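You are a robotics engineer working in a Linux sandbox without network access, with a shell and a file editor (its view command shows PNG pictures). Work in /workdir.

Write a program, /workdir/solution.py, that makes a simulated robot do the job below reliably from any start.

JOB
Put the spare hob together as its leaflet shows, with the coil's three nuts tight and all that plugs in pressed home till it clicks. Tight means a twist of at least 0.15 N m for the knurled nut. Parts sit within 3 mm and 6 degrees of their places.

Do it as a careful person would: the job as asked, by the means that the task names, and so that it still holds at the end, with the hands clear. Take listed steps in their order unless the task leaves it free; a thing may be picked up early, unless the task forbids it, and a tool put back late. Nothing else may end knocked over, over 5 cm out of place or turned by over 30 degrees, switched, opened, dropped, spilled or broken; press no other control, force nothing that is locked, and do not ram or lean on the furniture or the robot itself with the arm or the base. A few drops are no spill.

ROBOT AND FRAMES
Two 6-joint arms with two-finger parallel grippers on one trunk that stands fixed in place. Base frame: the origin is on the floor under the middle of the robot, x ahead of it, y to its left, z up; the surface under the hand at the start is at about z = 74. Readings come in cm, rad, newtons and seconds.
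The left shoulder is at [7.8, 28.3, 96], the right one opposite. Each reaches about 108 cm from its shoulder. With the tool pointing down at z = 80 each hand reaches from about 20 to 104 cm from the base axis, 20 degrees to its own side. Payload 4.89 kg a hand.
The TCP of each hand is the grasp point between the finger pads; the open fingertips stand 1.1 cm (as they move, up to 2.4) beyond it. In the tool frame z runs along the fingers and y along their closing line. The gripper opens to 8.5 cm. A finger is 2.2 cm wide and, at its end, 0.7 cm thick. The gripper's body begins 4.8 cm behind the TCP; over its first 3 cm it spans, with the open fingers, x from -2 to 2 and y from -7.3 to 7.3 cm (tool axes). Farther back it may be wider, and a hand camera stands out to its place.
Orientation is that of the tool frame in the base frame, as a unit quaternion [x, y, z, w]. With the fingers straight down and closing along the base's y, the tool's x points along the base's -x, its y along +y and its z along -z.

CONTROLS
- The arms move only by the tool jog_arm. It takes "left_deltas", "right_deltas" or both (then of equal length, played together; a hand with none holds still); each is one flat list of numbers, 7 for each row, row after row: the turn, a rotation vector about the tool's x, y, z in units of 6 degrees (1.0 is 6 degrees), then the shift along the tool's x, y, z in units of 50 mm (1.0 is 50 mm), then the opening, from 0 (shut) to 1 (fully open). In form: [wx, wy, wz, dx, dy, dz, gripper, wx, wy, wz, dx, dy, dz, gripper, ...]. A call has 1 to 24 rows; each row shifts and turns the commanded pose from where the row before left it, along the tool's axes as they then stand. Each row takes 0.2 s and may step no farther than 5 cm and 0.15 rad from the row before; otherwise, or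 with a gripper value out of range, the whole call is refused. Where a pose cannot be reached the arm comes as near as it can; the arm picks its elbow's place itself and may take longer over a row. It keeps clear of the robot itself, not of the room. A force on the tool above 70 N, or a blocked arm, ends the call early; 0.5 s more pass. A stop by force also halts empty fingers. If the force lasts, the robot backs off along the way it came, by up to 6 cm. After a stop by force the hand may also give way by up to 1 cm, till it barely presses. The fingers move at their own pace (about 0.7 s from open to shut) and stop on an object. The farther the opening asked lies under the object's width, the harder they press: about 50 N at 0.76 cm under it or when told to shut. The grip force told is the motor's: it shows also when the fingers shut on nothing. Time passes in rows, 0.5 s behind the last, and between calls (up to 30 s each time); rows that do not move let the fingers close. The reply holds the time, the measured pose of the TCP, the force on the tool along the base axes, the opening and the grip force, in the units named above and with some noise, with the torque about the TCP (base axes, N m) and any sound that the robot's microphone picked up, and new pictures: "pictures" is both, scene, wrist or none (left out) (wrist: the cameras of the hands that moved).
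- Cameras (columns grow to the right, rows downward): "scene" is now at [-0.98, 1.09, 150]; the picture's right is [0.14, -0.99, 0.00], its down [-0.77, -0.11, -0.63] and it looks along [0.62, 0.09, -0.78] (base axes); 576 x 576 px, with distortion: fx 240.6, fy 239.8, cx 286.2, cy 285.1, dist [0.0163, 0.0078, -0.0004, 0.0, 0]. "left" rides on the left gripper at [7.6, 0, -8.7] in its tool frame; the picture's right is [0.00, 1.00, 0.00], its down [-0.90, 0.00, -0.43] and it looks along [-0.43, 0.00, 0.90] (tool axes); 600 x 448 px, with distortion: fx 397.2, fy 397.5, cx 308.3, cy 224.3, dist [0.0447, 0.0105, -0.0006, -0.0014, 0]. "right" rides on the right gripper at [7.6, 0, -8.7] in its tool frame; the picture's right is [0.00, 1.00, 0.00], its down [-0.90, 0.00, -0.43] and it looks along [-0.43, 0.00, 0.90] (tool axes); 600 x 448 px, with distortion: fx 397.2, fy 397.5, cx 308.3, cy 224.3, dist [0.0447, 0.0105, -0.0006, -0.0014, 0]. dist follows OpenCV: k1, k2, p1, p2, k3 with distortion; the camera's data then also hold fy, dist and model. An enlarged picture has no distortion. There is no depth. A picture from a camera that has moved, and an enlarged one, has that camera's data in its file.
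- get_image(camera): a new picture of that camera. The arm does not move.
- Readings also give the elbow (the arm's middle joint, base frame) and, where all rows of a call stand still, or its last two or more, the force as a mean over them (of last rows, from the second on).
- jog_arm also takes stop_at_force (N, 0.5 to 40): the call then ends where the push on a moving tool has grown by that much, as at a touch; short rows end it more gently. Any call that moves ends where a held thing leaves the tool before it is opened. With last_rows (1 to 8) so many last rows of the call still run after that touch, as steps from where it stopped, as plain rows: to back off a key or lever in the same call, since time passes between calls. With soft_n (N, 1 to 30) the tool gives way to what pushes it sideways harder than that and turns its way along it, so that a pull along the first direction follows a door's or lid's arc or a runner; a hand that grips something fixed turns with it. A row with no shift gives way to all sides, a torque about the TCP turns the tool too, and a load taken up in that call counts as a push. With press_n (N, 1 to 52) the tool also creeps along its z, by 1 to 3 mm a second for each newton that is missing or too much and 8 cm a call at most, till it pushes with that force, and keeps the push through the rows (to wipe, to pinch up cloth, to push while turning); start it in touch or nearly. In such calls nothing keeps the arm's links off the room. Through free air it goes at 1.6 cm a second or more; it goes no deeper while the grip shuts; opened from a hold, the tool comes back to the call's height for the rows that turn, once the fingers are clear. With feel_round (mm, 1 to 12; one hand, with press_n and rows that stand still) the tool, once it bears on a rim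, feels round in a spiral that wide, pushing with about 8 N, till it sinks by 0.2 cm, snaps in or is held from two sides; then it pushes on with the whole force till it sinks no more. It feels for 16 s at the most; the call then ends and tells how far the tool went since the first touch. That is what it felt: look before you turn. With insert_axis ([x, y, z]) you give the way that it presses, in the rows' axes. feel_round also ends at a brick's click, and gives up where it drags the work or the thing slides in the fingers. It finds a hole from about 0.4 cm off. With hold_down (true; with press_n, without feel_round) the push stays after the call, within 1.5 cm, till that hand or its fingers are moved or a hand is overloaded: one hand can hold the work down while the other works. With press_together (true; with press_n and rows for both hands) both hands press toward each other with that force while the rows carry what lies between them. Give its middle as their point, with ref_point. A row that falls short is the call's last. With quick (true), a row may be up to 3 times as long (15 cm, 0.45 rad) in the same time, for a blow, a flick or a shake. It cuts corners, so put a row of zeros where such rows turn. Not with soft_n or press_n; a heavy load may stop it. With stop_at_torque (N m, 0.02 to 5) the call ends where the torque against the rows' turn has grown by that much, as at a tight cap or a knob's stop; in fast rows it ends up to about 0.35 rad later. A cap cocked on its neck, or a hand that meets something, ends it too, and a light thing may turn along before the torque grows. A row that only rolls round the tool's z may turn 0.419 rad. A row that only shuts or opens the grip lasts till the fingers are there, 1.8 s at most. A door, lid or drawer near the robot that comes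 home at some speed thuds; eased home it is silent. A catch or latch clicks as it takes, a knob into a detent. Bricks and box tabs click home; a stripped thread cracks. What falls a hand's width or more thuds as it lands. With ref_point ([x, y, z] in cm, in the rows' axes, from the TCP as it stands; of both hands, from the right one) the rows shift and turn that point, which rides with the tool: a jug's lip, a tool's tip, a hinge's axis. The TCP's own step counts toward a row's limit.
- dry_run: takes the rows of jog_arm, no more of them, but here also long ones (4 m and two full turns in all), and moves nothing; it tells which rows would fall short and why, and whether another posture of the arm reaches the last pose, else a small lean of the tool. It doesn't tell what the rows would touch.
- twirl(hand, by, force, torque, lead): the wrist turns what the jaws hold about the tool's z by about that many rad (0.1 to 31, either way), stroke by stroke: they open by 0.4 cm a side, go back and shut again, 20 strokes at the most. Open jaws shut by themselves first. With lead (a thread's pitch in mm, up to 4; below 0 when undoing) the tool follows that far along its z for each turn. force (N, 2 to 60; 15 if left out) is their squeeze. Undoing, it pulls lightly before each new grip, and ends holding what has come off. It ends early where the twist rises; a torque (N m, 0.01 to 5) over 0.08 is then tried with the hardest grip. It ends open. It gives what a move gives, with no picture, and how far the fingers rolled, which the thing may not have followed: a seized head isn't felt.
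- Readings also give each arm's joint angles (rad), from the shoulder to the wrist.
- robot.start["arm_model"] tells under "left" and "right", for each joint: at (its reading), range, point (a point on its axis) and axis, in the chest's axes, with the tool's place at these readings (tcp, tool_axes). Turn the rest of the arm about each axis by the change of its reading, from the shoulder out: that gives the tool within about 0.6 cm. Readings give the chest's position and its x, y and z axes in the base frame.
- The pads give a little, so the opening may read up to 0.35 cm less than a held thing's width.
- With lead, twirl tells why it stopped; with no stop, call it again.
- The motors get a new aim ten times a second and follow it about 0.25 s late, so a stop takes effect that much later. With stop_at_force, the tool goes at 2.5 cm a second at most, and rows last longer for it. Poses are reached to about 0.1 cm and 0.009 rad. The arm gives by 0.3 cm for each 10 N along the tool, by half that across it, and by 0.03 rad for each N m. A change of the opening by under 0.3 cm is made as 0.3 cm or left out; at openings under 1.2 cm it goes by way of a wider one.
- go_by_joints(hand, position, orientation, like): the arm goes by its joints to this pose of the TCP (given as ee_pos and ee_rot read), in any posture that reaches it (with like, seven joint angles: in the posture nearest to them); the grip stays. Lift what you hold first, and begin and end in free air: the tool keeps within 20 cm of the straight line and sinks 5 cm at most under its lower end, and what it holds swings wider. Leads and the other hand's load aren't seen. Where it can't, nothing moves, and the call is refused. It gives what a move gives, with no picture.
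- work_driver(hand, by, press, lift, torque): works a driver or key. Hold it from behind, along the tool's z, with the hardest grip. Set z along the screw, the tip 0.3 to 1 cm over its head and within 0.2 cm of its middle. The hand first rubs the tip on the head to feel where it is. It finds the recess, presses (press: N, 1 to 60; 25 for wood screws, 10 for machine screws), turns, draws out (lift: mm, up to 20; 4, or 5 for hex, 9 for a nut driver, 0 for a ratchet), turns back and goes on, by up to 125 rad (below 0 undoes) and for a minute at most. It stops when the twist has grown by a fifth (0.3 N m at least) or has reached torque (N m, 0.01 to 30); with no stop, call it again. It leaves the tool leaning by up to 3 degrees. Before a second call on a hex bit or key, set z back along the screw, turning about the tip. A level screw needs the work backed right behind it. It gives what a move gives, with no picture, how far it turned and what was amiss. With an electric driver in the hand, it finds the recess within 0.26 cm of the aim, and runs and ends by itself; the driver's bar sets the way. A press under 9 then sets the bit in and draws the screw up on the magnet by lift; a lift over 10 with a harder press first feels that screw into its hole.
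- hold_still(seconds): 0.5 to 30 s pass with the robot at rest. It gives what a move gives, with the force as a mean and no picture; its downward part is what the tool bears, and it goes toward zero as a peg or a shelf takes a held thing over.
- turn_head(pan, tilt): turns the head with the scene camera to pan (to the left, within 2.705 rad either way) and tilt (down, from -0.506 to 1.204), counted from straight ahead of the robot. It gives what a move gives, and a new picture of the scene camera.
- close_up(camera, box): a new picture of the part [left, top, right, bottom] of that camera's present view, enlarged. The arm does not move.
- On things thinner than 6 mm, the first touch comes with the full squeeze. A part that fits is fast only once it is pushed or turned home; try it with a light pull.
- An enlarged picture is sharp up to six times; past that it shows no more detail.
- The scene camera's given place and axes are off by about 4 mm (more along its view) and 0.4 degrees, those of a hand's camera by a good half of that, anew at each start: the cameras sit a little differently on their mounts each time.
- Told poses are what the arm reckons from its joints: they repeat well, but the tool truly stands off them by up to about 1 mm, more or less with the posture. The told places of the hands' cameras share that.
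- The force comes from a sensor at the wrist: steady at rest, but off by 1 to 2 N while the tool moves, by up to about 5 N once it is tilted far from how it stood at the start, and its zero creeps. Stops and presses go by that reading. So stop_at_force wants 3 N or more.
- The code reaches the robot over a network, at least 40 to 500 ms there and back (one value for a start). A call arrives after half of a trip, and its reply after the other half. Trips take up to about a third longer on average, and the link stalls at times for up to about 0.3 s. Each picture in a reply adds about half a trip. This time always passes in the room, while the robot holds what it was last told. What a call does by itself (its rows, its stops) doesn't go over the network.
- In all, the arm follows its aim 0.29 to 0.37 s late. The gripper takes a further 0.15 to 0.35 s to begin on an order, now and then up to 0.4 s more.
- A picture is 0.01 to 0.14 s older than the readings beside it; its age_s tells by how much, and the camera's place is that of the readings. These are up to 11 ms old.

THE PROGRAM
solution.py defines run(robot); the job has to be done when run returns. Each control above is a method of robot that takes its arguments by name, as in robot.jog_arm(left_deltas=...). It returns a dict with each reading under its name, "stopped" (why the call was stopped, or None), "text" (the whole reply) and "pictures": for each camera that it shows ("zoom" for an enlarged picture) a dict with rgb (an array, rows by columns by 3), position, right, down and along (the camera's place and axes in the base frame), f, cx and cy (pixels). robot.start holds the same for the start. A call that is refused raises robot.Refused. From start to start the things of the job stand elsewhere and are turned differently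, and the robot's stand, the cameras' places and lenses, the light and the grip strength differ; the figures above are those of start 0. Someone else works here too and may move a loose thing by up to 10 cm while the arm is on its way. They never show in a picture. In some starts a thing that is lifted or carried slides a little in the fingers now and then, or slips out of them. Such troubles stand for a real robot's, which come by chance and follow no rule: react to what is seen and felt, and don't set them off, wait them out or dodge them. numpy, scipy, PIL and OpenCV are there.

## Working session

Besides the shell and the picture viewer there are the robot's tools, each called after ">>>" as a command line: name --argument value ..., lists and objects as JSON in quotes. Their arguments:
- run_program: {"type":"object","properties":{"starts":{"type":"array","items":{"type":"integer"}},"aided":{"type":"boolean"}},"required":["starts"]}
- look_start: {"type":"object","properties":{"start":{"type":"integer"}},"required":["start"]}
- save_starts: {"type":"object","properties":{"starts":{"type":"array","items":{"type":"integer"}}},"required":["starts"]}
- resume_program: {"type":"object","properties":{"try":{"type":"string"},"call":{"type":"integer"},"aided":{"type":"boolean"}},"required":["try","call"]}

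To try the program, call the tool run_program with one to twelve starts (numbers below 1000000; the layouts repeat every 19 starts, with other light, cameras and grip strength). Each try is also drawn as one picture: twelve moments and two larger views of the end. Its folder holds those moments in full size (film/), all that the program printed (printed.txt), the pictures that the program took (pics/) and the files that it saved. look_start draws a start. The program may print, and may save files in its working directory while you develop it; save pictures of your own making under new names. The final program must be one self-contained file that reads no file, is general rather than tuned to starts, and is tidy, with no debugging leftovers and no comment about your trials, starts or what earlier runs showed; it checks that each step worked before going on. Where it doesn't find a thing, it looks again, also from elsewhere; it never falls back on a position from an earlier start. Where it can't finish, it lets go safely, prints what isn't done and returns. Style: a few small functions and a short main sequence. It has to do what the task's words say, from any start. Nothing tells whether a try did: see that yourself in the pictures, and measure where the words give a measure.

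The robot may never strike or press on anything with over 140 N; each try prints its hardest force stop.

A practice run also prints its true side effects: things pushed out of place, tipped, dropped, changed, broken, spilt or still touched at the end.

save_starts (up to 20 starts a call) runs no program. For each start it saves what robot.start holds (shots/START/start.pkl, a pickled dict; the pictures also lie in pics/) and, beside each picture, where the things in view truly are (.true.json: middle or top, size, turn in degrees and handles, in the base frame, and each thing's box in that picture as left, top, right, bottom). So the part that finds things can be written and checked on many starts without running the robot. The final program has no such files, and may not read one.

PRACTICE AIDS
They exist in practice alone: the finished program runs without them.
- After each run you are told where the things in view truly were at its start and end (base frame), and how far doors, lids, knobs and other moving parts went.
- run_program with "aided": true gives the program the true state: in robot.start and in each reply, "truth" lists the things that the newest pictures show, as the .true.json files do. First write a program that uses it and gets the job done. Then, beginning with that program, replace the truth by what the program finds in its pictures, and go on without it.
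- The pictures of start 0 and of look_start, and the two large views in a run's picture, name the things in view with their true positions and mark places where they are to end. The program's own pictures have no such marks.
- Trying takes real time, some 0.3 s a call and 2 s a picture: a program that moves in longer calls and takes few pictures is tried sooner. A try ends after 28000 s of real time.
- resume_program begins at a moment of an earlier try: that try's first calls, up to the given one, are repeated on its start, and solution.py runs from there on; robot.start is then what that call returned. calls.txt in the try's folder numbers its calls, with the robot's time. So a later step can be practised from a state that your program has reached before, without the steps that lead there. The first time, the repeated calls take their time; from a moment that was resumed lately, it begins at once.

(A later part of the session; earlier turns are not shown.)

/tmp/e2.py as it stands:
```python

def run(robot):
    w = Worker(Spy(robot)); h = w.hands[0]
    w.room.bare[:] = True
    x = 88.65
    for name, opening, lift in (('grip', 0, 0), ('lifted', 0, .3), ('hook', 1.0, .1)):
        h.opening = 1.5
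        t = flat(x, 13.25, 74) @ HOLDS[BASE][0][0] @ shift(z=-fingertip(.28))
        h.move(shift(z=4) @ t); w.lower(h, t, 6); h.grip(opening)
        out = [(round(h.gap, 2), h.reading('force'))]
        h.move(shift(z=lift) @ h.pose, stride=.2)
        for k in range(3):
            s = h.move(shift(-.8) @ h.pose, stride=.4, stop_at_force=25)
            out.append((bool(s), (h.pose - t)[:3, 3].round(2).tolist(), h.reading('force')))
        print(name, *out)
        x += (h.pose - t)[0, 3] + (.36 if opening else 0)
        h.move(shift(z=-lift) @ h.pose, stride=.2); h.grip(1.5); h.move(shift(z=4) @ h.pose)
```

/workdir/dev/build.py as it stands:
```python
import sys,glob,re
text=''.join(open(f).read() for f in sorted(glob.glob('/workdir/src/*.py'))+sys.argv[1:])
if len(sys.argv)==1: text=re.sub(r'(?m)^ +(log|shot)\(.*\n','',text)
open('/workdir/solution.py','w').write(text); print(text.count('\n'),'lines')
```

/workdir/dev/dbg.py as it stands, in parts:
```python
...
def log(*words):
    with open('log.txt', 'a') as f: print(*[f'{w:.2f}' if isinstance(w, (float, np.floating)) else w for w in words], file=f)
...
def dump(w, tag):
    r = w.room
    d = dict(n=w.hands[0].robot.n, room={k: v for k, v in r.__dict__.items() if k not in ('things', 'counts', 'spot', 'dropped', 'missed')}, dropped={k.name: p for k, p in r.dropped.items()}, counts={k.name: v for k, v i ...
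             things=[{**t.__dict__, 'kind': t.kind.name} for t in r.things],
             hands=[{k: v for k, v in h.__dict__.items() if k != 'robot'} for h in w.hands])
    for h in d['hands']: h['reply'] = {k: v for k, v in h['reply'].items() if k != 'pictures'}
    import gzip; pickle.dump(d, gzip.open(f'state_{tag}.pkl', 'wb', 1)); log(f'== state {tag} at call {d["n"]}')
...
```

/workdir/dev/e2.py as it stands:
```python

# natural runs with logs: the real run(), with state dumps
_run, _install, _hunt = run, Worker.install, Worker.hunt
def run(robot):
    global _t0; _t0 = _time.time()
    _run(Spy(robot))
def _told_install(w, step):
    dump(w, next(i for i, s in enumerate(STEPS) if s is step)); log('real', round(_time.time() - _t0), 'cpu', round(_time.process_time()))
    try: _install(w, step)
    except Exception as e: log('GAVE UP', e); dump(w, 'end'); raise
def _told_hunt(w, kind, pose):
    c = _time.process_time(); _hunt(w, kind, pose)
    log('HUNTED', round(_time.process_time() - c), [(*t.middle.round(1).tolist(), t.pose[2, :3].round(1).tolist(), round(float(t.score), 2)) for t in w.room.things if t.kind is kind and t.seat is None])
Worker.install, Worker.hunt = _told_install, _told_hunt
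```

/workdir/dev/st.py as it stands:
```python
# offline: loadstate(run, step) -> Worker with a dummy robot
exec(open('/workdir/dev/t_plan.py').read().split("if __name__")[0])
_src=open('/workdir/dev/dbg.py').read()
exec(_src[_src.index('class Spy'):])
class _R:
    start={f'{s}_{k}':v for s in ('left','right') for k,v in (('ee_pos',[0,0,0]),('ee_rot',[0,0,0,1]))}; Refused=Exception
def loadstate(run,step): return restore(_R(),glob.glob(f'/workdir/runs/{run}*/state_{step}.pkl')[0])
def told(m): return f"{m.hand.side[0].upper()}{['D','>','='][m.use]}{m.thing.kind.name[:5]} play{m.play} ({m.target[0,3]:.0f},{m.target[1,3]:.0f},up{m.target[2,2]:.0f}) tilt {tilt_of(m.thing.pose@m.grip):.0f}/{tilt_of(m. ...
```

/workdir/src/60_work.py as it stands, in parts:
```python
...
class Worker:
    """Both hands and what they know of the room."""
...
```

```bash
cd /workdir && cat src/35_kinds.py; ls runs/046_start75 runs/046_start82; cat runs/046_start75/printed.txt; cat runs/046_start82/printed.txt
```

```text
# ---------------------------------------------------------------- the hob's parts

def plug(length, width, height, spacing):
    """A block with two pin holes in its underside."""
    return Shape([box(0, 0, 0, height, length, width)], [circle(side * spacing / 2, 0, 0, 0.35) for side in (-1, 1)])


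def lug(x, y):
    """The edges of one of the coil's arms, which has its hole at x, y."""
    hole, out = np.array([x, y, 0.43]), np.array([x, y, 0]) / np.hypot(x, y)
    across = np.cross(Z, out)
    sides = [segment(hole + side * across + (6.3 - np.hypot(x, y)) * out, hole + side * across + 0.4 * out, 0.2)
             for side in (-1, 1)]
    return np.vstack([circle(*hole, 0.7, 0.06), *sides])


UPRIGHT = np.eye(4)


class Kind:
    """A sort of part. Its axes stand in the middle of its underside, with x along its length.

    tint: its brightness, red over green and green over blue, as logarithms against the table's.
    colours: those of the patches that give it away in a picture, and size: how wide such a patch is.
    period: the turn about z after which it looks the same (0 for a round part).
    tips: the turns, from upright, in which it may lie after a fall. It may be laid out in the first few, too (laid).
    rough: a simpler shape to begin a search with.
    """

    def __init__(self, name, shape, tint, colours=(), size=(0, 0), period=0, tips=(X * 90,), laid=0, rough=None):
        self.name, self.shape, self.tint, self.colours, self.size = name, shape, tint, colours, size
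        self.period, self.tips, self.laid, self.rough = period, tips, laid, rough or shape

    def rests(self, count=None):
        """Its poses on the level 0: upright, and tipped in so many ways."""
        return [shift(z=-self.bottom(pose)) @ pose for pose in (UPRIGHT, *map(turn, self.tips[:count]))]

    def bottom(self, pose):
        return apply(pose, np.vstack(self.shape.hulls))[:, 2].min()

    def matches(self, tint, leeway=1.0):
        """Whether a tint may be its own. The nut's brass has to be yellower than copper, too."""
        off = (tint - self.tint) / leeway
        return (abs(off) < [0.9, 0.42, 0.65]).all() and (self is not NUT or off[2] - off[1] > -0.42)


POSTS = [(8.3, 0), (-3.8, 7.5), (-3.8, -7.5)]
SOCKETS = [(-0.6, -6, 1.845, 3.243), (2.9, -6, 1.845, 3.243), (0, 0, 1.447, 2.842), (4, 0, 1.838, 2.217),
           (-4.59, 0, 1.73, 4.54)]
FRAMES = [(-10.19, 0, 2.15, 10.34), (0, 6, 3.36, 3.36), (7.19, -5.6, 2.943, 6.134), (5.8, 6.2, 5.155, 5.155), *SOCKETS]
PINS = [*((x, y + side * apart / 2, 0.7, 0.24) for side in (-1, 1)
          for x, y, apart in ((0, 0, 1.4), (4, 0, 1.0), (-0.6, -6, 1.8), (2.9, -6, 1.8), (-10.19, 0, 8))),
        (0, 6, 1.7, 0.9), (3.8, 8.2, 1.4, 0.4), (7.8, 4.2, 1.4, 0.4), (7.19, -3.2, 1.0, 0.4), (7.19, -8, 1.0, 0.4)]
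BOARD = 1.1
OVER_TIPS, PLUG_TIPS = (X * 90, X * 180), (X * 90, Y * 90, X * 180)

BASE = Kind("base", Shape(
    [rod(x, y, BOARD, BOARD + 4.25, 0.6) for x, y in POSTS],
    [rectangle(-1.6, 0, 0.5, 23.8, 20, 0.5), rectangle(-1.6, 0, BOARD + 0.76, 22.5, 18.8, 0.5)],
    [rectangle(x, y, BOARD, length, width) for x, y, length, width in FRAMES],
    [box(-1.6, 0, 0, 0.9, 23.8, 20), box(-1.6, 0, 0, BOARD, 22.5, 18.8),
     *(rod(x, y, BOARD, BOARD + height, diameter) for x, y, height, diameter in PINS),
     *(box(-4.59, side * 1.475, BOARD, BOARD + 1.56, 1.33, 1.14) for side in (-1, 1)),
     *(box(-1.6 + side * 11.11, 0, 0, BOARD + 0.76, 0.28, 18.8) for side in (-1, 1)),
     *(box(-1.6, side * 9.26, 0, BOARD + 0.76, 22.5, 0.28) for side in (-1, 1))], 0.3), (-1.0, -0.7, 0.5), period=360)
CHOKE = Kind("choke", Shape(
    [rod(0, 0, 0.3, 1.15, 3.0)], [circle(0, 0, 1.4, 2.55), circle(0, 0, 1.4, 1.5)], plain=[rod(0, 0, 0, 1.39, 2.5)]),
    (-1.1, 0.7, 0.9), ["warm"], (2.3, 4.5))
SINK = Kind("heat sink", Shape(
    [box(0, 0, 0, 0.5, 6, 2.8), *(box(0, y, 0.5, 2.4, 3.5, 0.17) for y in np.linspace(-1.315, 1.315, 6))],
    [circle(side * 2.4, 0, 0.5, 0.5) for side in (-1, 1)], pitch=0.2),
    (-0.2, 0, 0), ["pale", "dark"], (4, 9), 180, (*OVER_TIPS, Y * 123),
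    rough=Shape([box(0, 0, 0, 0.5, 6, 2.8), box(0, 0, 0.5, 2.4, 3.5, 2.8)], pitch=0.2))
FAN = Kind("fan", Shape(
    [box(0, 0, 0, 1.5, 5, 5)], [circle(0, 0, 1.5, 4.4), circle(0, 0, 1.5, 1.8),
                                *(circle(x, y, 1.5, 0.5) for x in (-2, 2) for y in (-2, 2))]),
    (-1.3, 0.05, 0), ["dark"], (4.5, 9), 90)
FILTER = Kind("filter", plug(2.6, 1.2, 1.7, 1.4), (-0.5, 0.2, 1.7), ["warm"], (2, 4.5), 180, PLUG_TIPS, 1)
RELAY = Kind("relay", plug(2.0, 1.6, 1.8, 1.0), (-0.6, -0.5, -0.7), ["blue"], (1.5, 4.5), 180, PLUG_TIPS)
CAPACITOR = Kind("capacitor", plug(3.0, 1.6, 2.2, 1.8), (-1.4, 0.1, 0), ["dark"], (2.5, 5.5), 180, PLUG_TIPS, 1)
CONTROL = Kind("control board", Shape(
    [box(0, 0, 0, 1.2, 10, 1.8), box(0, 0, 1.2, 1.4, 12.4, 3.15), box(-3, 0, 1.4, 4.8, 3.55, 1.95),
     box(4, 0, 1.4, 2.77, 1.6, 1.6), rod(4, 0, 2.77, 6.8, 0.55)], pitch=0.2),
    (-0.7, -0.1, 0.2), ["dark", "pale"], (3, 16), 360, (X * 100, X * -100), 2)
FUSE = Kind("fuse", Shape([lying_rod(0, 0.32, 3.2, 0.64)], [ends_of(lying_rod(0, 0.32, 2.14, 0.64), 0.08)], pitch=0.08),
            (-0.2, 0, 0), ["pale"], (2.5, 5), 180, ())
CRADLE = Kind("fuse in its cradle", Shape(
    [box(0, 0, -0.88, -0.68, 4.4, 1.8), lying_rod(0, 0.32, 3.2, 0.64),
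     *(box(x, y, -0.68, 0.32, 0.6, 0.53) for x in (-1.2, 1.2) for y in (-0.635, 0.635))],
    plain=[box(x, 0, -0.68, 0, 0.6, 1.78) for x in (-1.2, 1.2)]), (-0.1, 0, 0), ["pale"], (2.5, 7), 180)
SPACER = Kind("spacer", Shape([rod(0, 0, 0, 2.8, 1.6)], [circle(0, 0, z, 0.73) for z in (0, 2.8)]),
              (0, 0, 0), ["pale"], (1.2, 5))
COIL = Kind("coil", Shape(
    [rod(0, 0, 1.15, 1.65, 0.55)],
    [circle(0, 0, 1.15, 2.2, 0.15), circle(0, 0, 1.11, 5.95, 0.3), circle(0, 0, 1.11, 12.17, 0.4),
     *(lug(x - 0.8, y) for x, y in POSTS)],
    plain=[rod(0, 0, 0, 1.1, 12.15), *(rod(x - 0.8, y, 0, 0.42, 2.0) for x, y in POSTS)]),
    (-1.3, 0.8, 0.9), period=360, tips=())
NUT = Kind("nut", Shape(
    [rod(0, 0, 0.45, 1.33, 2.14), rod(0, 0, 0, 0.5, 1.35)], [circle(0, 0, z, 0.64, 0.06) for z in (0, 1.4)],
    plain=[rod(0, 0, 0, 1.39, 1.3)]),
    (-0.9, 0.45, 1.3), ["warm"], (1.5, 3.5), 0, (*OVER_TIPS, X * 49))
RED_CAP = Kind("red cap", Shape([rod(0, 0, 0, 1.12, 1.68)]), (-0.8, 1.2, 0.25), ["warm"], (1.2, 3), 0, OVER_TIPS)
COVER = Kind("cover", Shape(
    [box(10.9, 0, 5.9, 7.4, 2, 20)],
    [rectangle(0, 0, 5.9, 23.8, 20, 0.5), segment(np.array([-6.18, -10, 5.9]), np.array([-6.18, 10, 5.9]), 0.5),
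     circle(-8.6, -4, 5.9, 1.1, 0.2), rectangle(-8.6, 3, 5.9, 1.8, 3.2, 0.3),
     *(circle(1.9, 0, 5.9, diameter, 0.5) for diameter in (13.6, 14.4, 5.5, 6.0)),
     *(rectangle(10.9, y, 7.4, 1.2, 0.4, 0.6) for y in range(-8, 9))],
    plain=[box(0, 0, 0, 5.9, 23.8, 20)], pitch=0.5), (-1.3, 0.2, 0.1), period=360, tips=())
KNOB = Kind("knob", Shape([rod(0, 0, 0, 1.8, 3.14)]), (-1.3, 0.1, 0), ["dark"], (2.5, 5.5), 0, OVER_TIPS)

SMALL = [CHOKE, SINK, FAN, FILTER, RELAY, CAPACITOR, CONTROL, CRADLE, FUSE, SPACER, NUT, RED_CAP, KNOB]
LARGE = [BASE, COVER, COIL]
# Parts that only the holes in their undersides tell up from down: how far apart these are, and how wide.
HOLES = {FILTER: (1.4, 0.35), RELAY: (1.0, 0.35), CAPACITOR: (1.8, 0.35), RED_CAP: (0, 0.55), KNOB: (0, 0.55)}
TWO_FACED = [*HOLES, NUT]


# A hold: the pose of the fingertips in a part's axes, the width between them and the most that it is good for.
DRAG, CARRY, SEAT = range(3)
ROUND, ACROSS, ALONG = range(0, 360, 30), (0, 180), (90, 270)
TIPPED = (-90, -60, -50, -45, -40, 40, 45, 50, 60, 90)


def holds(point, width, yaws, pitches=(0,), use=SEAT):
    return [(flat(*point, yaw) @ DOWN @ turn(Y * pitch), width, use) for yaw in yaws for pitch in pitches]


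def slanted(point, width, yaws, pitches=(15, 30), use=CARRY, past=0.5):
    """Holds with the pads' lowest corners just past a point."""
    return [(flat(*point, yaw) @ DOWN @ shift(past * side) @ turn(Y * -pitch * side) @ shift(-1.1 * side), width, use)
            for yaw in yaws for pitch in pitches for side in (-1, 1)]


def any_side(point, *widths, past=0.4):
    """Holds that close along x, y or z, where that has a width, with the fingers coming from any side."""
    return [(shift(*point) @ closing @ turn(Y * pitch) @ turn(Z * roll) @ shift(z=past), width, CARRY)
            for closing, width in zip((turn(Z * 90), UPRIGHT, turn(X * 90)), widths) if width
            for pitch in range(0, 360, 15) for roll in ACROSS]


def round_holds(level, low, width, height):
    return (holds((0, 0, level), width, ROUND) + slanted((0, 0, low), width, ROUND, (15, 30, 45))
            + any_side((0, 0, height / 2), width, 0, height))


def plug_holds(length, width, height):
    return (holds((0, 0, height - 1.2), width, ACROSS) + holds((0, 0, height - 1.2), length, ALONG)
            + any_side((0, 0, height / 2), length, width, height))


def ridge_holds(*leans):
    """Holds that only serve to drag the cover: all along its ridge, and leaning over its glass by so much."""
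    return [(shift(10.95, y, 5.95 + 2 * sine) @ turn(Y * -lean) @ turn(Z * yaw) @ DOWN, 2 + 0.8 * sine, DRAG)
            for y in (0, -7, 7) for lean, sine in zip(leans, np.sin(np.radians(leans))) for yaw in ALONG]


HOLDS = {
    BASE: [hold for y in (0, -4, 4) for hold in holds((-12.71, y, BOARD + 0.2), 0.28, ALONG, use=DRAG)],
    CHOKE: round_holds(0.3, 0.2, 3.0, 1.4),
    SINK: holds((0, 0, 1.0), 2.8, ACROSS) + any_side((0, 0, 1.1), 0, 2.8, 2.4) + any_side((0, 0, 0.4), 6.0),
    FAN: [hold for z in (0.45, 0.85) for hold in holds((0, 0, z), 5.0, ACROSS + ALONG)] + any_side((0, 0, 0.75), 5, 5),
    FILTER: plug_holds(2.6, 1.2, 1.7),
    RELAY: plug_holds(2.0, 1.6, 1.8),
    CAPACITOR: plug_holds(3.0, 1.6, 2.2),
    CONTROL: holds((-3, 0, 2.8), 1.95, ACROSS) + holds((-3, 0, 3.0), 3.55, ALONG, (-100, -80, *TIPPED, 80, 100), CARRY)
    + holds((-3, 0, 4.8), 3.55, ALONG, (-140, -130, -120, 120, 130, 140), CARRY)
    + holds((-3, 0, 3.0), 1.95, ACROSS, (-45, -30, -15, 15, 30, 45), CARRY) + any_side((-3, 0, 2.4), 0, 0, 4.8),
    FUSE: [hold for hold in slanted((0, 0, -0.08), 0.64, ACROSS, (30,), SEAT, 0.3) if hold[0][2, 0] > 0]
    + slanted((0, 0, 0.05), 0.64, ACROSS, (0, 15, 30, 45)) + slanted((0, 0, 0.05), 3.2, ALONG, (30, 45), past=0.1),
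    SPACER: round_holds(1.3, 1.0, 1.6, 2.8),
    COIL: holds((0, 0, 0.6), 2.2, ROUND) + slanted((0, 0, 0.53), 2.2, ROUND, (8, 15, 25, 35), past=0.3),
    NUT: [hold for hold in round_holds(0.85, 0.3, 2.14, 1.4) if not 0.6 < hold[0][2, 2] < 0.9],  # not onto the collar
    RED_CAP: round_holds(0.3, 0.2, 1.68, 1.12),
    COVER: holds((10.9, 0, 6.05), 2.0, ALONG) + slanted((10.9, 0, 5.98), 2.0, ALONG, (10, 20, 30), SEAT, 1.0)
    + ridge_holds(0, 9, 15),
    KNOB: round_holds(0.4, 0.2, 3.14, 1.8),
}
HOLDS[CRADLE] = [hold for hold in HOLDS[FUSE] if hold[1] < 1 and tilt_of(hold[0]) > 20]


def makeshifts(kind):
    """Less firm holds, for a part that is hemmed in: leaning farther, or with the pads off its middle."""
    if kind in LARGE:
        return ridge_holds(18, 21) if kind is COVER else []
    moved = [(tips @ shift(way), width, CARRY) for tips, width, _ in HOLDS[kind] for way in (-0.65, 0.65, -1.5, 1.5)]
    return [hold for hold in moved if abs(apply(inv(hold[0]), kind.shape.middle)[0]) < (1.6 if kind is FUSE else 0.7)]


HOOKS = [flat(12.3 + 0.8 * np.tan(np.radians(pitch)), 0, 6.5) @ turn(Y * (180 - pitch)) @ shift(-1.1) @ turn(Z * roll)
         for pitch in (30, 40) for roll in ACROSS]

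# The parts that plug in, and where a fingertip may press on each.
CLICKING = {FILTER: (0, 0, 1.7), RELAY: (0, 0, 1.8), CAPACITOR: (0, 0, 2.2), CONTROL: (1, 0, 1.4), FUSE: (0, 0, 0.64),
            RED_CAP: (0, 0, 1.12), KNOB: (0, 0, 1.8)}

# The leaflet: each part's x, y, height and turn on the circuit board, in the order of the steps.
STEPS = [(CHOKE, 0, 6, 0, 0), (SINK, 7.19, -5.6, 0, 90), (FAN, 5.8, 6.2, 0, 0),
         (FILTER, 0, 0, 0, 90), (RELAY, 4, 0, 0, 90), (CAPACITOR, -0.6, -6, 0, 90), (CAPACITOR, 2.9, -6, 0, 90),
         (CONTROL, -10.19, 0, 0, -90), (FUSE, -4.59, 0, 1.09, 90),
         *((SPACER, x, y, 0, 0) for x, y in POSTS), (COIL, 0.8, 0, 2.8, 0), *((NUT, x, y, 3.22, 0) for x, y in POSTS),
         (RED_CAP, 0.8, 0, 3.95, 0), (COVER, -1.6, 0, -0.2, 0), (KNOB, -10.19, -4, 5.35, 0)]
runs/046_start75:
calls.txt
film.png
printed.txt
solution.py

runs/046_start82:
calls.txt
film.png
printed.txt
solution.py
Stopped: the hands cannot get the base to its place. Not put in: choke, heat sink, fan, filter, relay, capacitor, capacitor, control board, fuse, spacer, spacer, spacer, coil, nut, nut, nut, red cap, cover, knob.
Trying again: the coil does not sit right.
Stopped: a nut binds before it is down. Not put in: nut, nut, nut, red cap, cover, knob.
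```

>>> look_start --start 75

```text
time: 0.0
left_ee_pos: [61.8, 27.62, 102.73]
left_ee_rot: [0.0, 1.0, 0.0, 0.0]
left_force: [0.0, 0.0, 0.0]
left_torque: [0.0, 0.0, 0.0]
left_finger_gap: 8.5
left_gripper_force: 0.0
left_joint angles: [0.017, 0.197, 0.0, 1.651, 1.848, 1.571, 0.017]
left_elbow: [14.29, 41.2, 137.68]
right_ee_pos: [61.81, -30.42, 106.0]
right_ee_rot: [0.0, 1.0, 0.0, 0.0]
right_force: [0.0, 0.0, 0.0]
right_torque: [0.0, 0.0, 0.0]
right_finger_gap: 8.5
right_gripper_force: 0.0
right_joint angles: [-0.033, 0.166, 0.0, 1.604, 1.77, 1.571, -0.031]
right_elbow: [12.99, -41.49, 137.89]
chest position: [-0.01, 0.01, 96.0]
chest axes: [[1.0, -0.0002, 0.0], [0.0002, 1.0, 0.0], [0.0, 0.0, 1.0]]
head pan, tilt: [0.007, 0.932]
pictures: runs/047_start75/pics/000_scene.png, runs/047_start75/pics/000_right.png, runs/047_start75/pics/000_left.png
```

View /workdir/runs/046_start75/film.png

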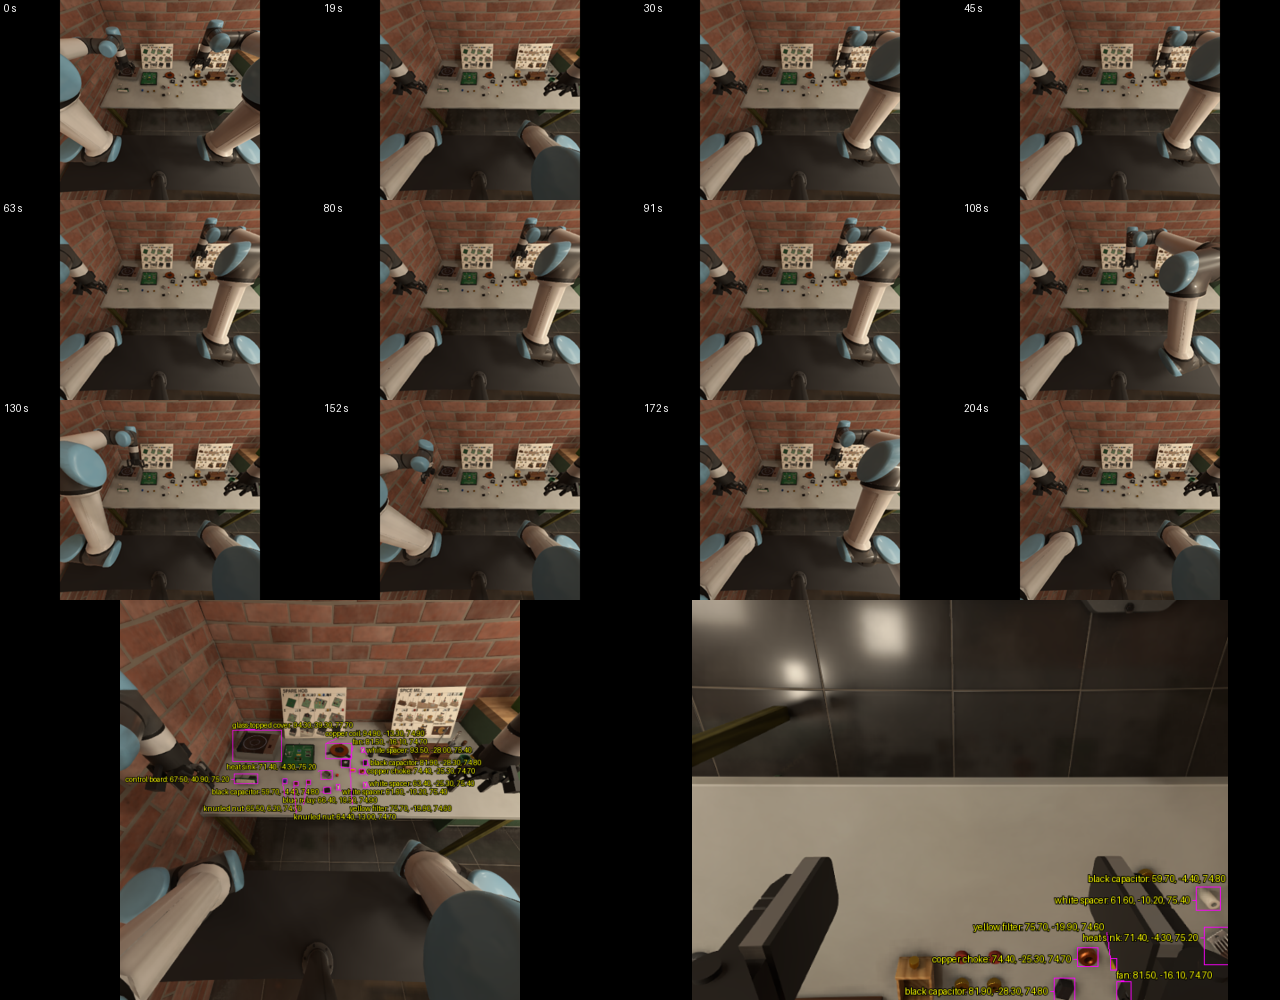

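View /workdir/runs/046_start82/film.png

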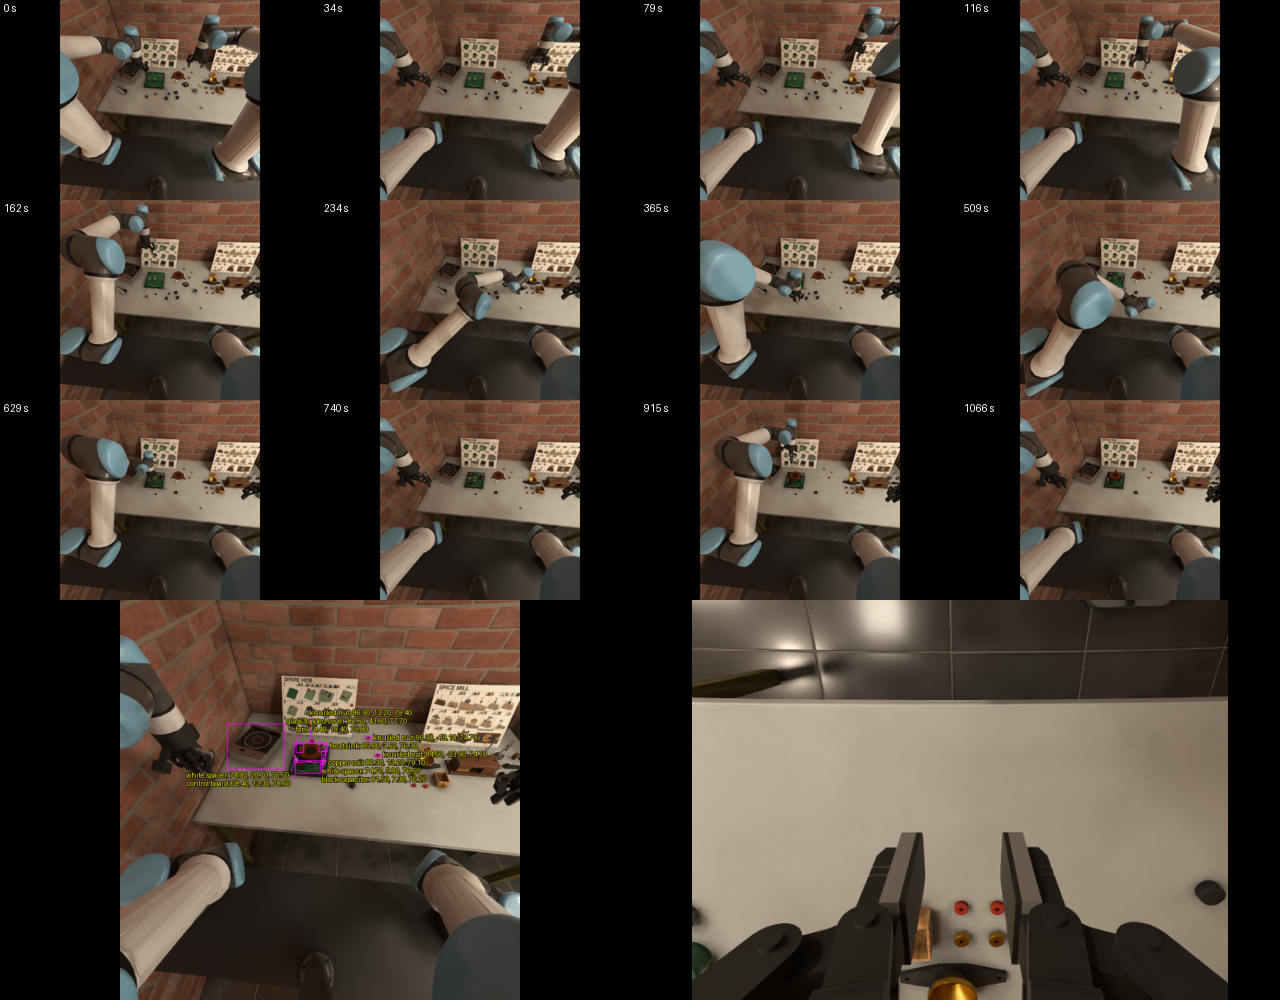

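```bash
cd /workdir && tail -90 runs/046_start82/calls.txt | cut -c1-220
```

```text
590 818.5 s close_up
591 819.9 s jog_arm
592 820.9 s jog_arm
593 822.0 s jog_arm
594 824.5 s jog_arm
595 826.1 s jog_arm
596 827.7 s jog_arm
597 829.4 s jog_arm
598 830.9 s jog_arm
599 833.1 s jog_arm
600 833.3 s close_up
601 833.8 s close_up
602 836.0 s jog_arm
603 836.2 s close_up
604 837.9 s jog_arm
605 838.9 s jog_arm
606 840.8 s jog_arm
607 842.7 s jog_arm
608 844.3 s jog_arm
609 844.5 s close_up
610 846.3 s jog_arm
611 851.4 s jog_arm
612 852.7 s jog_arm
613 854.5 s jog_arm
614 856.1 s jog_arm
615 857.6 s jog_arm
616 859.3 s jog_arm
617 859.4 s close_up
618 860.9 s jog_arm
619 862.8 s jog_arm
620 864.4 s jog_arm
621 866.8 s jog_arm
622 866.9 s close_up
623 868.7 s jog_arm
624 873.8 s jog_arm
625 874.0 s close_up
626 874.4 s close_up
627 875.7 s jog_arm
628 876.8 s jog_arm
629 877.8 s jog_arm
630 879.3 s jog_arm
631 881.0 s jog_arm
632 886.7 s jog_arm
633 889.3 s jog_arm
634 891.0 s jog_arm
635 892.5 s jog_arm
636 894.2 s jog_arm
637 895.7 s jog_arm
638 897.7 s jog_arm
639 897.9 s close_up
640 898.4 s close_up
641 900.3 s jog_arm
642 901.8 s jog_arm
643 904.0 s jog_arm
644 904.1 s close_up
645 904.4 s close_up
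646 908.4 s jog_arm
647 908.6 s close_up
648 908.9 s close_up
649 914.9 s jog_arm
650 916.4 s jog_arm
651 916.5 s close_up
652 916.8 s close_up
653 940.4 s jog_arm
654 940.5 s close_up
655 944.4 s jog_arm
656 944.6 s close_up
657 950.3 s jog_arm
658 952.0 s jog_arm
659 952.1 s close_up
660 977.1 s jog_arm
661 977.3 s close_up
662 978.9 s jog_arm
663 980.0 s jog_arm
664 981.8 s jog_arm
665 983.5 s jog_arm
666 985.8 s jog_arm
667 986.0 s close_up
668 987.8 s jog_arm
669 992.3 s jog_arm
670 992.5 s close_up
671 992.8 s close_up
672 994.2 s jog_arm
673 995.3 s jog_arm
674 997.5 s jog_arm
675 999.0 s jog_arm
676 1058.9 s twirl
677 1060.2 s jog_arm
678 1061.6 s jog_arm
679 1065.9 s jog_arm
```

```bash
cd /workdir && cat >> dev/e2.py <<'E'
_prepare = Worker.prepare
def _told_prepare(w):
    try: _prepare(w)
    except Exception as e: log('GAVE UP', e); dump(w, 'end'); raise
Worker.prepare = _told_prepare
E
python3 dev/build.py dev/dbg.py dev/e2.py && nproc && free -g && df -h /workdir | tail -1
```

```text
1941 lines
2
               total        used        free      shared  buff/cache   available
Mem:               3           0           3           0           0           3
Swap:              0           0           0
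/dev/vda        252G  5.6G   76G   7% /
```

>>> run_program --starts '[75,82]'

```text
start 75: the program ran to its end; ended at 1730 s after 753 calls; force stops 0; side effects: none; picture: runs/048_start75/film.png
truly, at the start (base frame, cm): fan middle [81.5, -16.1, 74.7], turned -9.0 degrees; heat sink middle [71.4, -4.3, 75.2], turned 50.0 degrees; copper choke middle [74.4, -25.3, 74.7], turned 132.0 degrees; copper coil middle [94.9, -13.3, 74.9], turned -102.0 degrees; white spacer middle [61.6, -10.2, 75.4], turned 146.0 degrees; white spacer middle [63.4, -25.3, 75.4], turned -125.0 degrees; white spacer middle [93.5, -28.0, 75.4], turned -9.0 degrees; glass-topped cover middle [94.3, 39.3, 77.7], turned -5.0 degrees; black capacitor middle [81.9, -28.3, 74.8], turned 165.0 degrees; black capacitor middle [59.7, -4.4, 74.8], turned -76.0 degrees; blue relay middle [66.4, 19.5, 74.9], turned 163.0 degrees; yellow filter middle [75.7, -19.9, 74.6], turned -89.0 degrees; fuse middle [75.8, 47.8, 75.2], turned -90.0 degrees; control board middle [67.5, 40.9, 75.2], turned 86.0 degrees; knurled nut middle [65.5, 6.2, 74.7], turned -110.0 degrees; knurled nut middle [64.4, 13.0, 74.7], turned -32.0 degrees
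truly, at the end (base frame, cm): heat sink middle [87.6, 5.2, 76.3], turned -90.0 degrees; copper coil middle [82.1, 10.8, 78.7], turned -90.0 degrees; glass-topped cover middle [78.7, 10.8, 78.6], turned -90.0 degrees; blue relay middle [84.4, 10.8, 76.0], turned 90.0 degrees; fuse middle [75.8, 10.8, 76.5], turned -90.0 degrees; control board middle [70.2, 10.8, 78.6], turned -90.0 degrees; knurled nut middle [76.5, 18.3, 79.0], turned -130.0 degrees; knurled nut middle [76.6, 3.3, 79.0], turned -40.0 degrees; hob knob middle [70.1, 6.8, 81.7], turned -89.0 degrees
Trying again: something slipped out of the left hand.
The hob is put together.

start 82: the program ran to its end; ended at 1654 s after 815 calls; force stops 0; side effects: none; picture: runs/048_start82/film.png
truly, at the start (base frame, cm): fan middle [73.7, -19.7, 74.7], turned -148.0 degrees; heat sink middle [65.6, -28.8, 75.2], turned -7.0 degrees; copper choke middle [53.5, 18.2, 74.7], turned -96.0 degrees; copper coil middle [88.5, -12.2, 74.9], turned -91.0 degrees; white spacer middle [76.4, -10.0, 75.4], turned 12.0 degrees; white spacer middle [46.4, -32.8, 75.4], turned 82.0 degrees; white spacer middle [65.8, 0.2, 75.4], turned 130.0 degrees; glass-topped cover middle [82.6, 43.6, 77.7], turned -106.0 degrees; black capacitor middle [55.4, -11.1, 74.8], turned 142.0 degrees; black capacitor middle [53.5, -0.7, 74.8], turned -10.0 degrees; blue relay middle [59.3, -2.9, 74.9], turned -38.0 degrees; yellow filter middle [73.7, -35.1, 74.6], turned -112.0 degrees; fuse middle [65.8, 47.8, 75.2], turned -90.0 degrees; control board middle [59.6, 43.5, 75.2], turned 60.0 degrees; knurled nut middle [57.5, 9.9, 74.7], turned -118.0 degrees; knurled nut middle [84.6, -23.9, 74.7],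 turned -171.0 degrees
truly, at the end (base frame, cm): copper choke middle [78.6, 19.2, 75.8], turned -103.0 degrees; copper coil middle [80.4, 13.3, 78.7], turned -90.0 degrees; white spacer middle [74.7, 5.7, 76.5], turned 6.0 degrees; white spacer middle [86.8, 13.3, 76.5], turned 129.0 degrees; glass-topped cover middle [76.9, 13.3, 78.6], turned -90.0 degrees; black capacitor middle [78.0, 7.3, 76.2], turned -90.0 degrees; blue relay middle [82.6, 13.3, 76.1], turned 90.0 degrees; fuse middle [73.9, 13.2, 76.5], turned 90.0 degrees; control board middle [68.3, 13.3, 78.6], turned -90.0 degrees; knurled nut middle [86.8, 13.2, 79.0], turned -129.0 degrees; hob knob middle [68.3, 9.3, 81.7], turned 134.0 degrees
The hob is put together.
```

```bash
cd /workdir && head -30 runs/048_start75/log.txt | cut -c1-1200; echo; grep -n "MOVE" runs/048_start82/log.txt | cut -c1-160; grep -n "real" runs/048_start82/log.txt | tail -2;  grep -n "real" runs/048_start75/log.txt | tail -2
```

```text
room [('spacer', 63.0, -25.0, 0.91), ('choke', 74.0, -25.0, 0.85), ('red cap', 71.0, -10.0, 0.91), ('nut', 58.0, -19.0, 0.84), ('knob', 89.0, -33.0, 0.76), ('capacitor', 82.0, -28.0, 0.89), ('spacer', 61.0, -10.0, 0.91), ('filter', 76.0, -20.0, 0.81), ('fan', 81.0, -16.0, 0.9), ('spacer', 93.0, -28.0, 0.89), ('base', 87.0, 13.0, 0.85), ('coil', 95.0, -13.0, 0.8), ('heat sink', 71.0, -4.0, 0.88), ('relay', 66.0, 20.0, 0.82), ('nut', 66.0, 6.0, 0.83), ('nut', 64.0, 13.0, 0.82), ('capacitor', 60.0, -4.0, 0.92), ('control board', 67.0, 41.0, 0.83), ('fuse in its cradle', 76.0, 48.0, 0.82)]
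MOVE left relay 1 0.60 [66.35 19.62 74.9 ] [58.  8.]
sight relay 0.94 [ 0.03 -0.11] -0.45
  [s001]
holes relay 1.80 -0.00
grip 0.00 1.60 1.60 36.50
gripped 0.84 [ 0.02 -0.05] 0.00
  [s002]
MOVE left base 0 0.35 [87.   13.23 76.92] [80.14 11.  ]
sight base 0.88 [-0.01  0.07] 0.06
  [s003]
grip -0.07 0.27 0.28 43.90
== state 0 at call 184
real 202 cpu 67
MOVE left choke 1 0.60 [ 74.38 -25.34  74.85] [58. 22.]
sight choke 0.87 [0.03 0.02] 14.93
  [s004]
grip 0.01 3.00 3.00 47.20
gripped 0.90 [0.01 0.  ] 0.00
  [s005]
   #194 jog_arm left hand out of reach, approached as far as the arm can: row 3 (row 3: joint 3 at its end (1 is at the shoulder); short by 0.5 cm and 0.0 rad)
MOVE left choke 2 0.60 [58.   22.   74.85] [80.21 16.87]
sight choke 0.90 [-0.04  0.03] 2.92
  [s006]
grip -0.05 3.00 3.00 47.00
gripped 0.89 [0.04 0.01] 0.00
  [s007]
held 0.95 0.01 [ 0. -0.  0.] [0.   0.29 0.  ]
  [s008]
base 0.85 [0.28 0.02 0.02] [0.04 0.05 0.21]

4:MOVE left choke 2 0.35 [53.43 18.3  74.85] [78.59 19.31]
24:MOVE left heat sink 1 0.60 [ 65.59 -28.62  75.2 ] [48.  8.]
30:MOVE left heat sink 2 0.60 [48.   8.  75.2] [85.78  7.67]
50:MOVE left fan 1 0.60 [ 73.61 -19.62  74.75] [48.  8.]
56:MOVE left fan 2 0.60 [48.    8.   74.75] [84.38 19.48]
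76:MOVE left filter 1 0.35 [ 73.58 -34.99  74.6 ] [48.  8.]
83:MOVE left filter 2 0.60 [48.    8.   74.85] [78.63 13.25]
103:MOVE left relay 2 0.60 [59.21 -2.8  74.9 ] [82.6  13.25]
123:MOVE left capacitor 1 0.35 [53.44 -0.6  74.8 ] [48.  6.]
130:MOVE left capacitor 2 0.60 [48.   6.  75.1] [78.    7.27]
150:MOVE left capacitor 1 0.35 [ 55.31 -11.06  74.8 ] [50.  0.]
154:MOVE left capacitor 1 0.35 [ 55.48 -11.02  74.8 ] [50.  0.]
161:MOVE left capacitor 2 0.60 [50.   0.  75.1] [81.5   7.29]
181:MOVE left control board 1 0.35 [59.53 43.5  75.2 ] [50.  0.]
187:MOVE left control board 2 0.60 [50.   0.  77.4] [68.4  13.25]
207:MOVE left fuse in its cradle 2 0.25 [65.65 47.82 74.76] [74.   13.28]
226:MOVE left spacer 2 0.60 [65.71  0.18 75.4 ] [86.88 13.28]
246:MOVE right spacer 1 0.60 [ 46.31 -32.72  75.4 ] [48.  6.]
252:MOVE left spacer 2 0.60 [48.   6.  75.4] [74.84 20.73]
272:MOVE left spacer 2 0.60 [76.36 -9.85 75.4 ] [74.86  5.77]
292:MOVE left coil 1 0.60 [ 88.22 -12.26  75.04] [49.12  0.  ]
298:MOVE left coil 2 0.60 [50.    0.   75.04] [79.44 13.25]
318:MOVE left nut 2 0.60 [57.44 10.07 74.7 ] [86.98 13.28]
341:MOVE right nut 1 0.60 [ 99.25 -19.05  74.7 ] [50.  8.]
348:MOVE left nut 2 0.60 [50.   8.  74.7] [74.88 20.78]
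371:MOVE right nut 2 0.60 [ 84.51 -23.8   74.7 ] [74.84  5.76]
394:MOVE right red cap 1 0.60 [ 93.91 -27.75  74.56] [50.  8.]
401:MOVE left red cap 2 0.60 [50.    8.   74.56] [79.33 13.33]
420:MOVE left cover 2 0.60 [82.51 43.55 80.65] [76.92 13.26]
440:MOVE left knob 2 0.60 [61.48 -9.62 74.9 ] [68.33  9.22]
419:real 2307 cpu 112
439:real 2361 cpu 114
419:real 2378 cpu 83
453:real 2537 cpu 114
```

```bash
cd /workdir && sed -n '/== state 12/,/== state 14/p' runs/048_start82/log.txt | cut -c1-260; cat dev/t_plan.py | head -30; cat dev/t_all.py
```

```text
== state 12 at call 605
real 820 cpu 106
MOVE left coil 1 0.60 [ 88.22 -12.26  75.04] [49.12  0.  ]
sight coil 0.65 [ 0.06 -0.  ] -0.24
  [s076]
grip 0.01 2.19 2.20 40.80
gripped 0.69 [-0.01 -0.04] -0.20
  [s077]
MOVE left coil 2 0.60 [50.    0.   75.04] [79.44 13.25]
sight coil 0.79 [0.09 0.01] 0.02
  [s078]
grip -0.01 2.19 2.20 42.90
gripped 0.72 [-0.02  0.01] -0.04
  [s079]
held 0.80 0.01 [-0.01 -0.    0.01] [ 0.   -0.04 -0.03]
  [s080]
base 0.69 [-0.01  0.03  0.06] [-0.   -0.1  -0.03]
  [s081]
aim [0.01 0.02] [0.   0.23 0.25]
lowered 0.23 [-0.4, -0.8, 1.2] False
depth [-0.02 -0.01 -0.03] [0.04, -0.1, -0.01]
seated False -0.03
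base 0.75 [ 0.02 -0.   -0.01] [0.02 0.07 0.12]
  [s082]
review 0.77 [0.01 0.  ] -0.04
  [s083]
== state 13 at call 646
real 909 cpu 108
MOVE left nut 2 0.60 [57.44 10.07 74.7 ] [86.98 13.28]
sight nut 0.87 [ 0.03 -0.13] 4.01
  [s084]
collar 1.33 0.27
grip 0.02 2.13 2.14 32.80
gripped 0.85 [ 0.07 -0.02] 0.00
  [s085]
held 0.89 0.09 [ 0.01 -0.   -0.05] [-0.   -1.58 -0.  ]
  [s086]
base 0.73 [-0.01 -0.03  0.01] [-0.3   0.2   0.03]
  [s087]
aim [0.05 0.03] [0.01 0.23 0.13]
lowered -0.05 [-0.4, 0.2, -0.5] True
depth [ 0.01 -0.05 -0.05] [0.02, -0.14, 0.01]
   #663 twirl fingers rolled: 16.005 / strokes: 7
twirl 0.37 [0.1, -0.4, 0.1] 3.21
   #665 twirl fingers rolled: 16.005 / strokes: 7
twirl 0.06 [0.1, -1.0, 0.2] 3.21
   #667 twirl fingers rolled: 5.847 / strokes: 5 / stopped: the twist at the wrist rose to the torque asked for
twirl 0.00 [0.2, -0.3, -0.4] 3.15
seated True 0.00
== state 14 at call 669
exec(open('/workdir/dev/off.py').read())
KN={k.name:k for k in SMALL+LARGE}
def loadroom(s):
    th,bare,known,wall,front=pickle.load(open(f'/workdir/tmp/room{s}.pkl','rb'))
    room=Room(); room.bare,room.known,room.wall,room.front=bare,known,wall,front
    room.things=[Thing(CRADLE,p@shift(z=.88),sc) if n=='cradle' else Thing(KN[n],p,sc) for n,p,sc in th]
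    return room
class H:
    def __init__(s,side,sign): s.side,s.sign=side,sign
def why(room,hands,thing,poses):
    P=Planner(room,hands,thing); res=collections.Counter(); best=None
    for pose in poses:
      for grip,width,use in P.grips(pose,pose,0):
        tool=pose@grip; h=hands[0]; arm=posture(h.sign,shift(z=5)@tool)
        if not arm: res['reach']+=1; continue
        if abs(arm[1])>168: res['roll']+=1; continue
        b=(posture(h.sign,tool)[0][:,None]+7.5*BALL).reshape(-1,3); d=b[:,2]-P.heights[cells_of(b)]
        if d.min()<0: res['ball']+=1; continue
        loc=hand_points(width,*LEEWAYS[-1]); pts=apply(tool,loc); d=pts[:,2]-P.heights[cells_of(pts)]
        if d.min()>0: res['ok']+=1; continue
        res['hand']+=1
        if best is None or (d<0).sum()<best[0]: k=d.argmin(); best=((d<0).sum(),d.min().round(2),loc[k].round(1).tolist(),pts[k].round(1).tolist())
    return dict(res),best
if __name__=='__main__':
  for s in map(int,sys.argv[1:]):
    room=loadroom(s); hands=[H('left',1),H('right',-1)]; t0=time.time(); out=[]
    base=next(t for t in room.things if t.kind is BASE)
    def bring(thing,goals,seating):
        for _ in range(7):
            t1=time.time()
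# offline: plan the whole job from every saved first state; prints failures
exec(open('/workdir/dev/st.py').read())
part=int(sys.argv[1]); files=sorted(glob.glob('/workdir/runs/0*/state_0.pkl'))
if len(sys.argv)>2: files=[f for f in files if any(a in f for a in sys.argv[2:])]
for f in files[part::2] if part<2 else files:
    name=f.split('/')[3]
    try: w=restore(_R(),f)
    except Exception as e: print(name,'old',e); continue
    room,hands,base=w.room,w.hands,w.base; out=[]; t0=time.time(); n=0
    for step in STEPS:
        c=[t for t in room.things if t.kind is (CRADLE if step[0] is FUSE else step[0]) and t.seat is None]
        if not c: out.append(f'no {step[0].name}'); continue
        thing=max(c,key=lambda t:t.score); goals=seats(base.pose,step)
        if thing.kind is CRADLE: left=Thing(CRADLE,thing.pose)
        looked=False
        for k in range(9):
            try: m=plan(room,hands,thing,goals,True)
            except Trouble as e:
                if not looked and out and out[-1].startswith('n:'):
                    looked=True; room.bare|=(norm(CELLS-thing.middle[:2],axis=2)<15)&(CELLS[...,1]<room.wall-.3); out.append('LOOK'); continue
                out.append(f'FAIL {thing.kind.name} {thing.middle.round(0)}'); break
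            n+=1; m.thing.pose=m.target
            if m.thing is not thing: out.append(f'n:{m.thing.kind.name}/{thing.kind.name}')
            if m.thing is thing and m.use==SEAT: break
        else: out.append(f'LOOP {thing.kind.name}')
        thing.pose=goals[0]; thing.seat=1
        if thing.kind is CRADLE: thing.kind=FUSE; room.things.append(left)
    print(name,int(name.split('start')[1])%19,f'{time.time()-t0:.0f}s',n,*out,flush=True)
```

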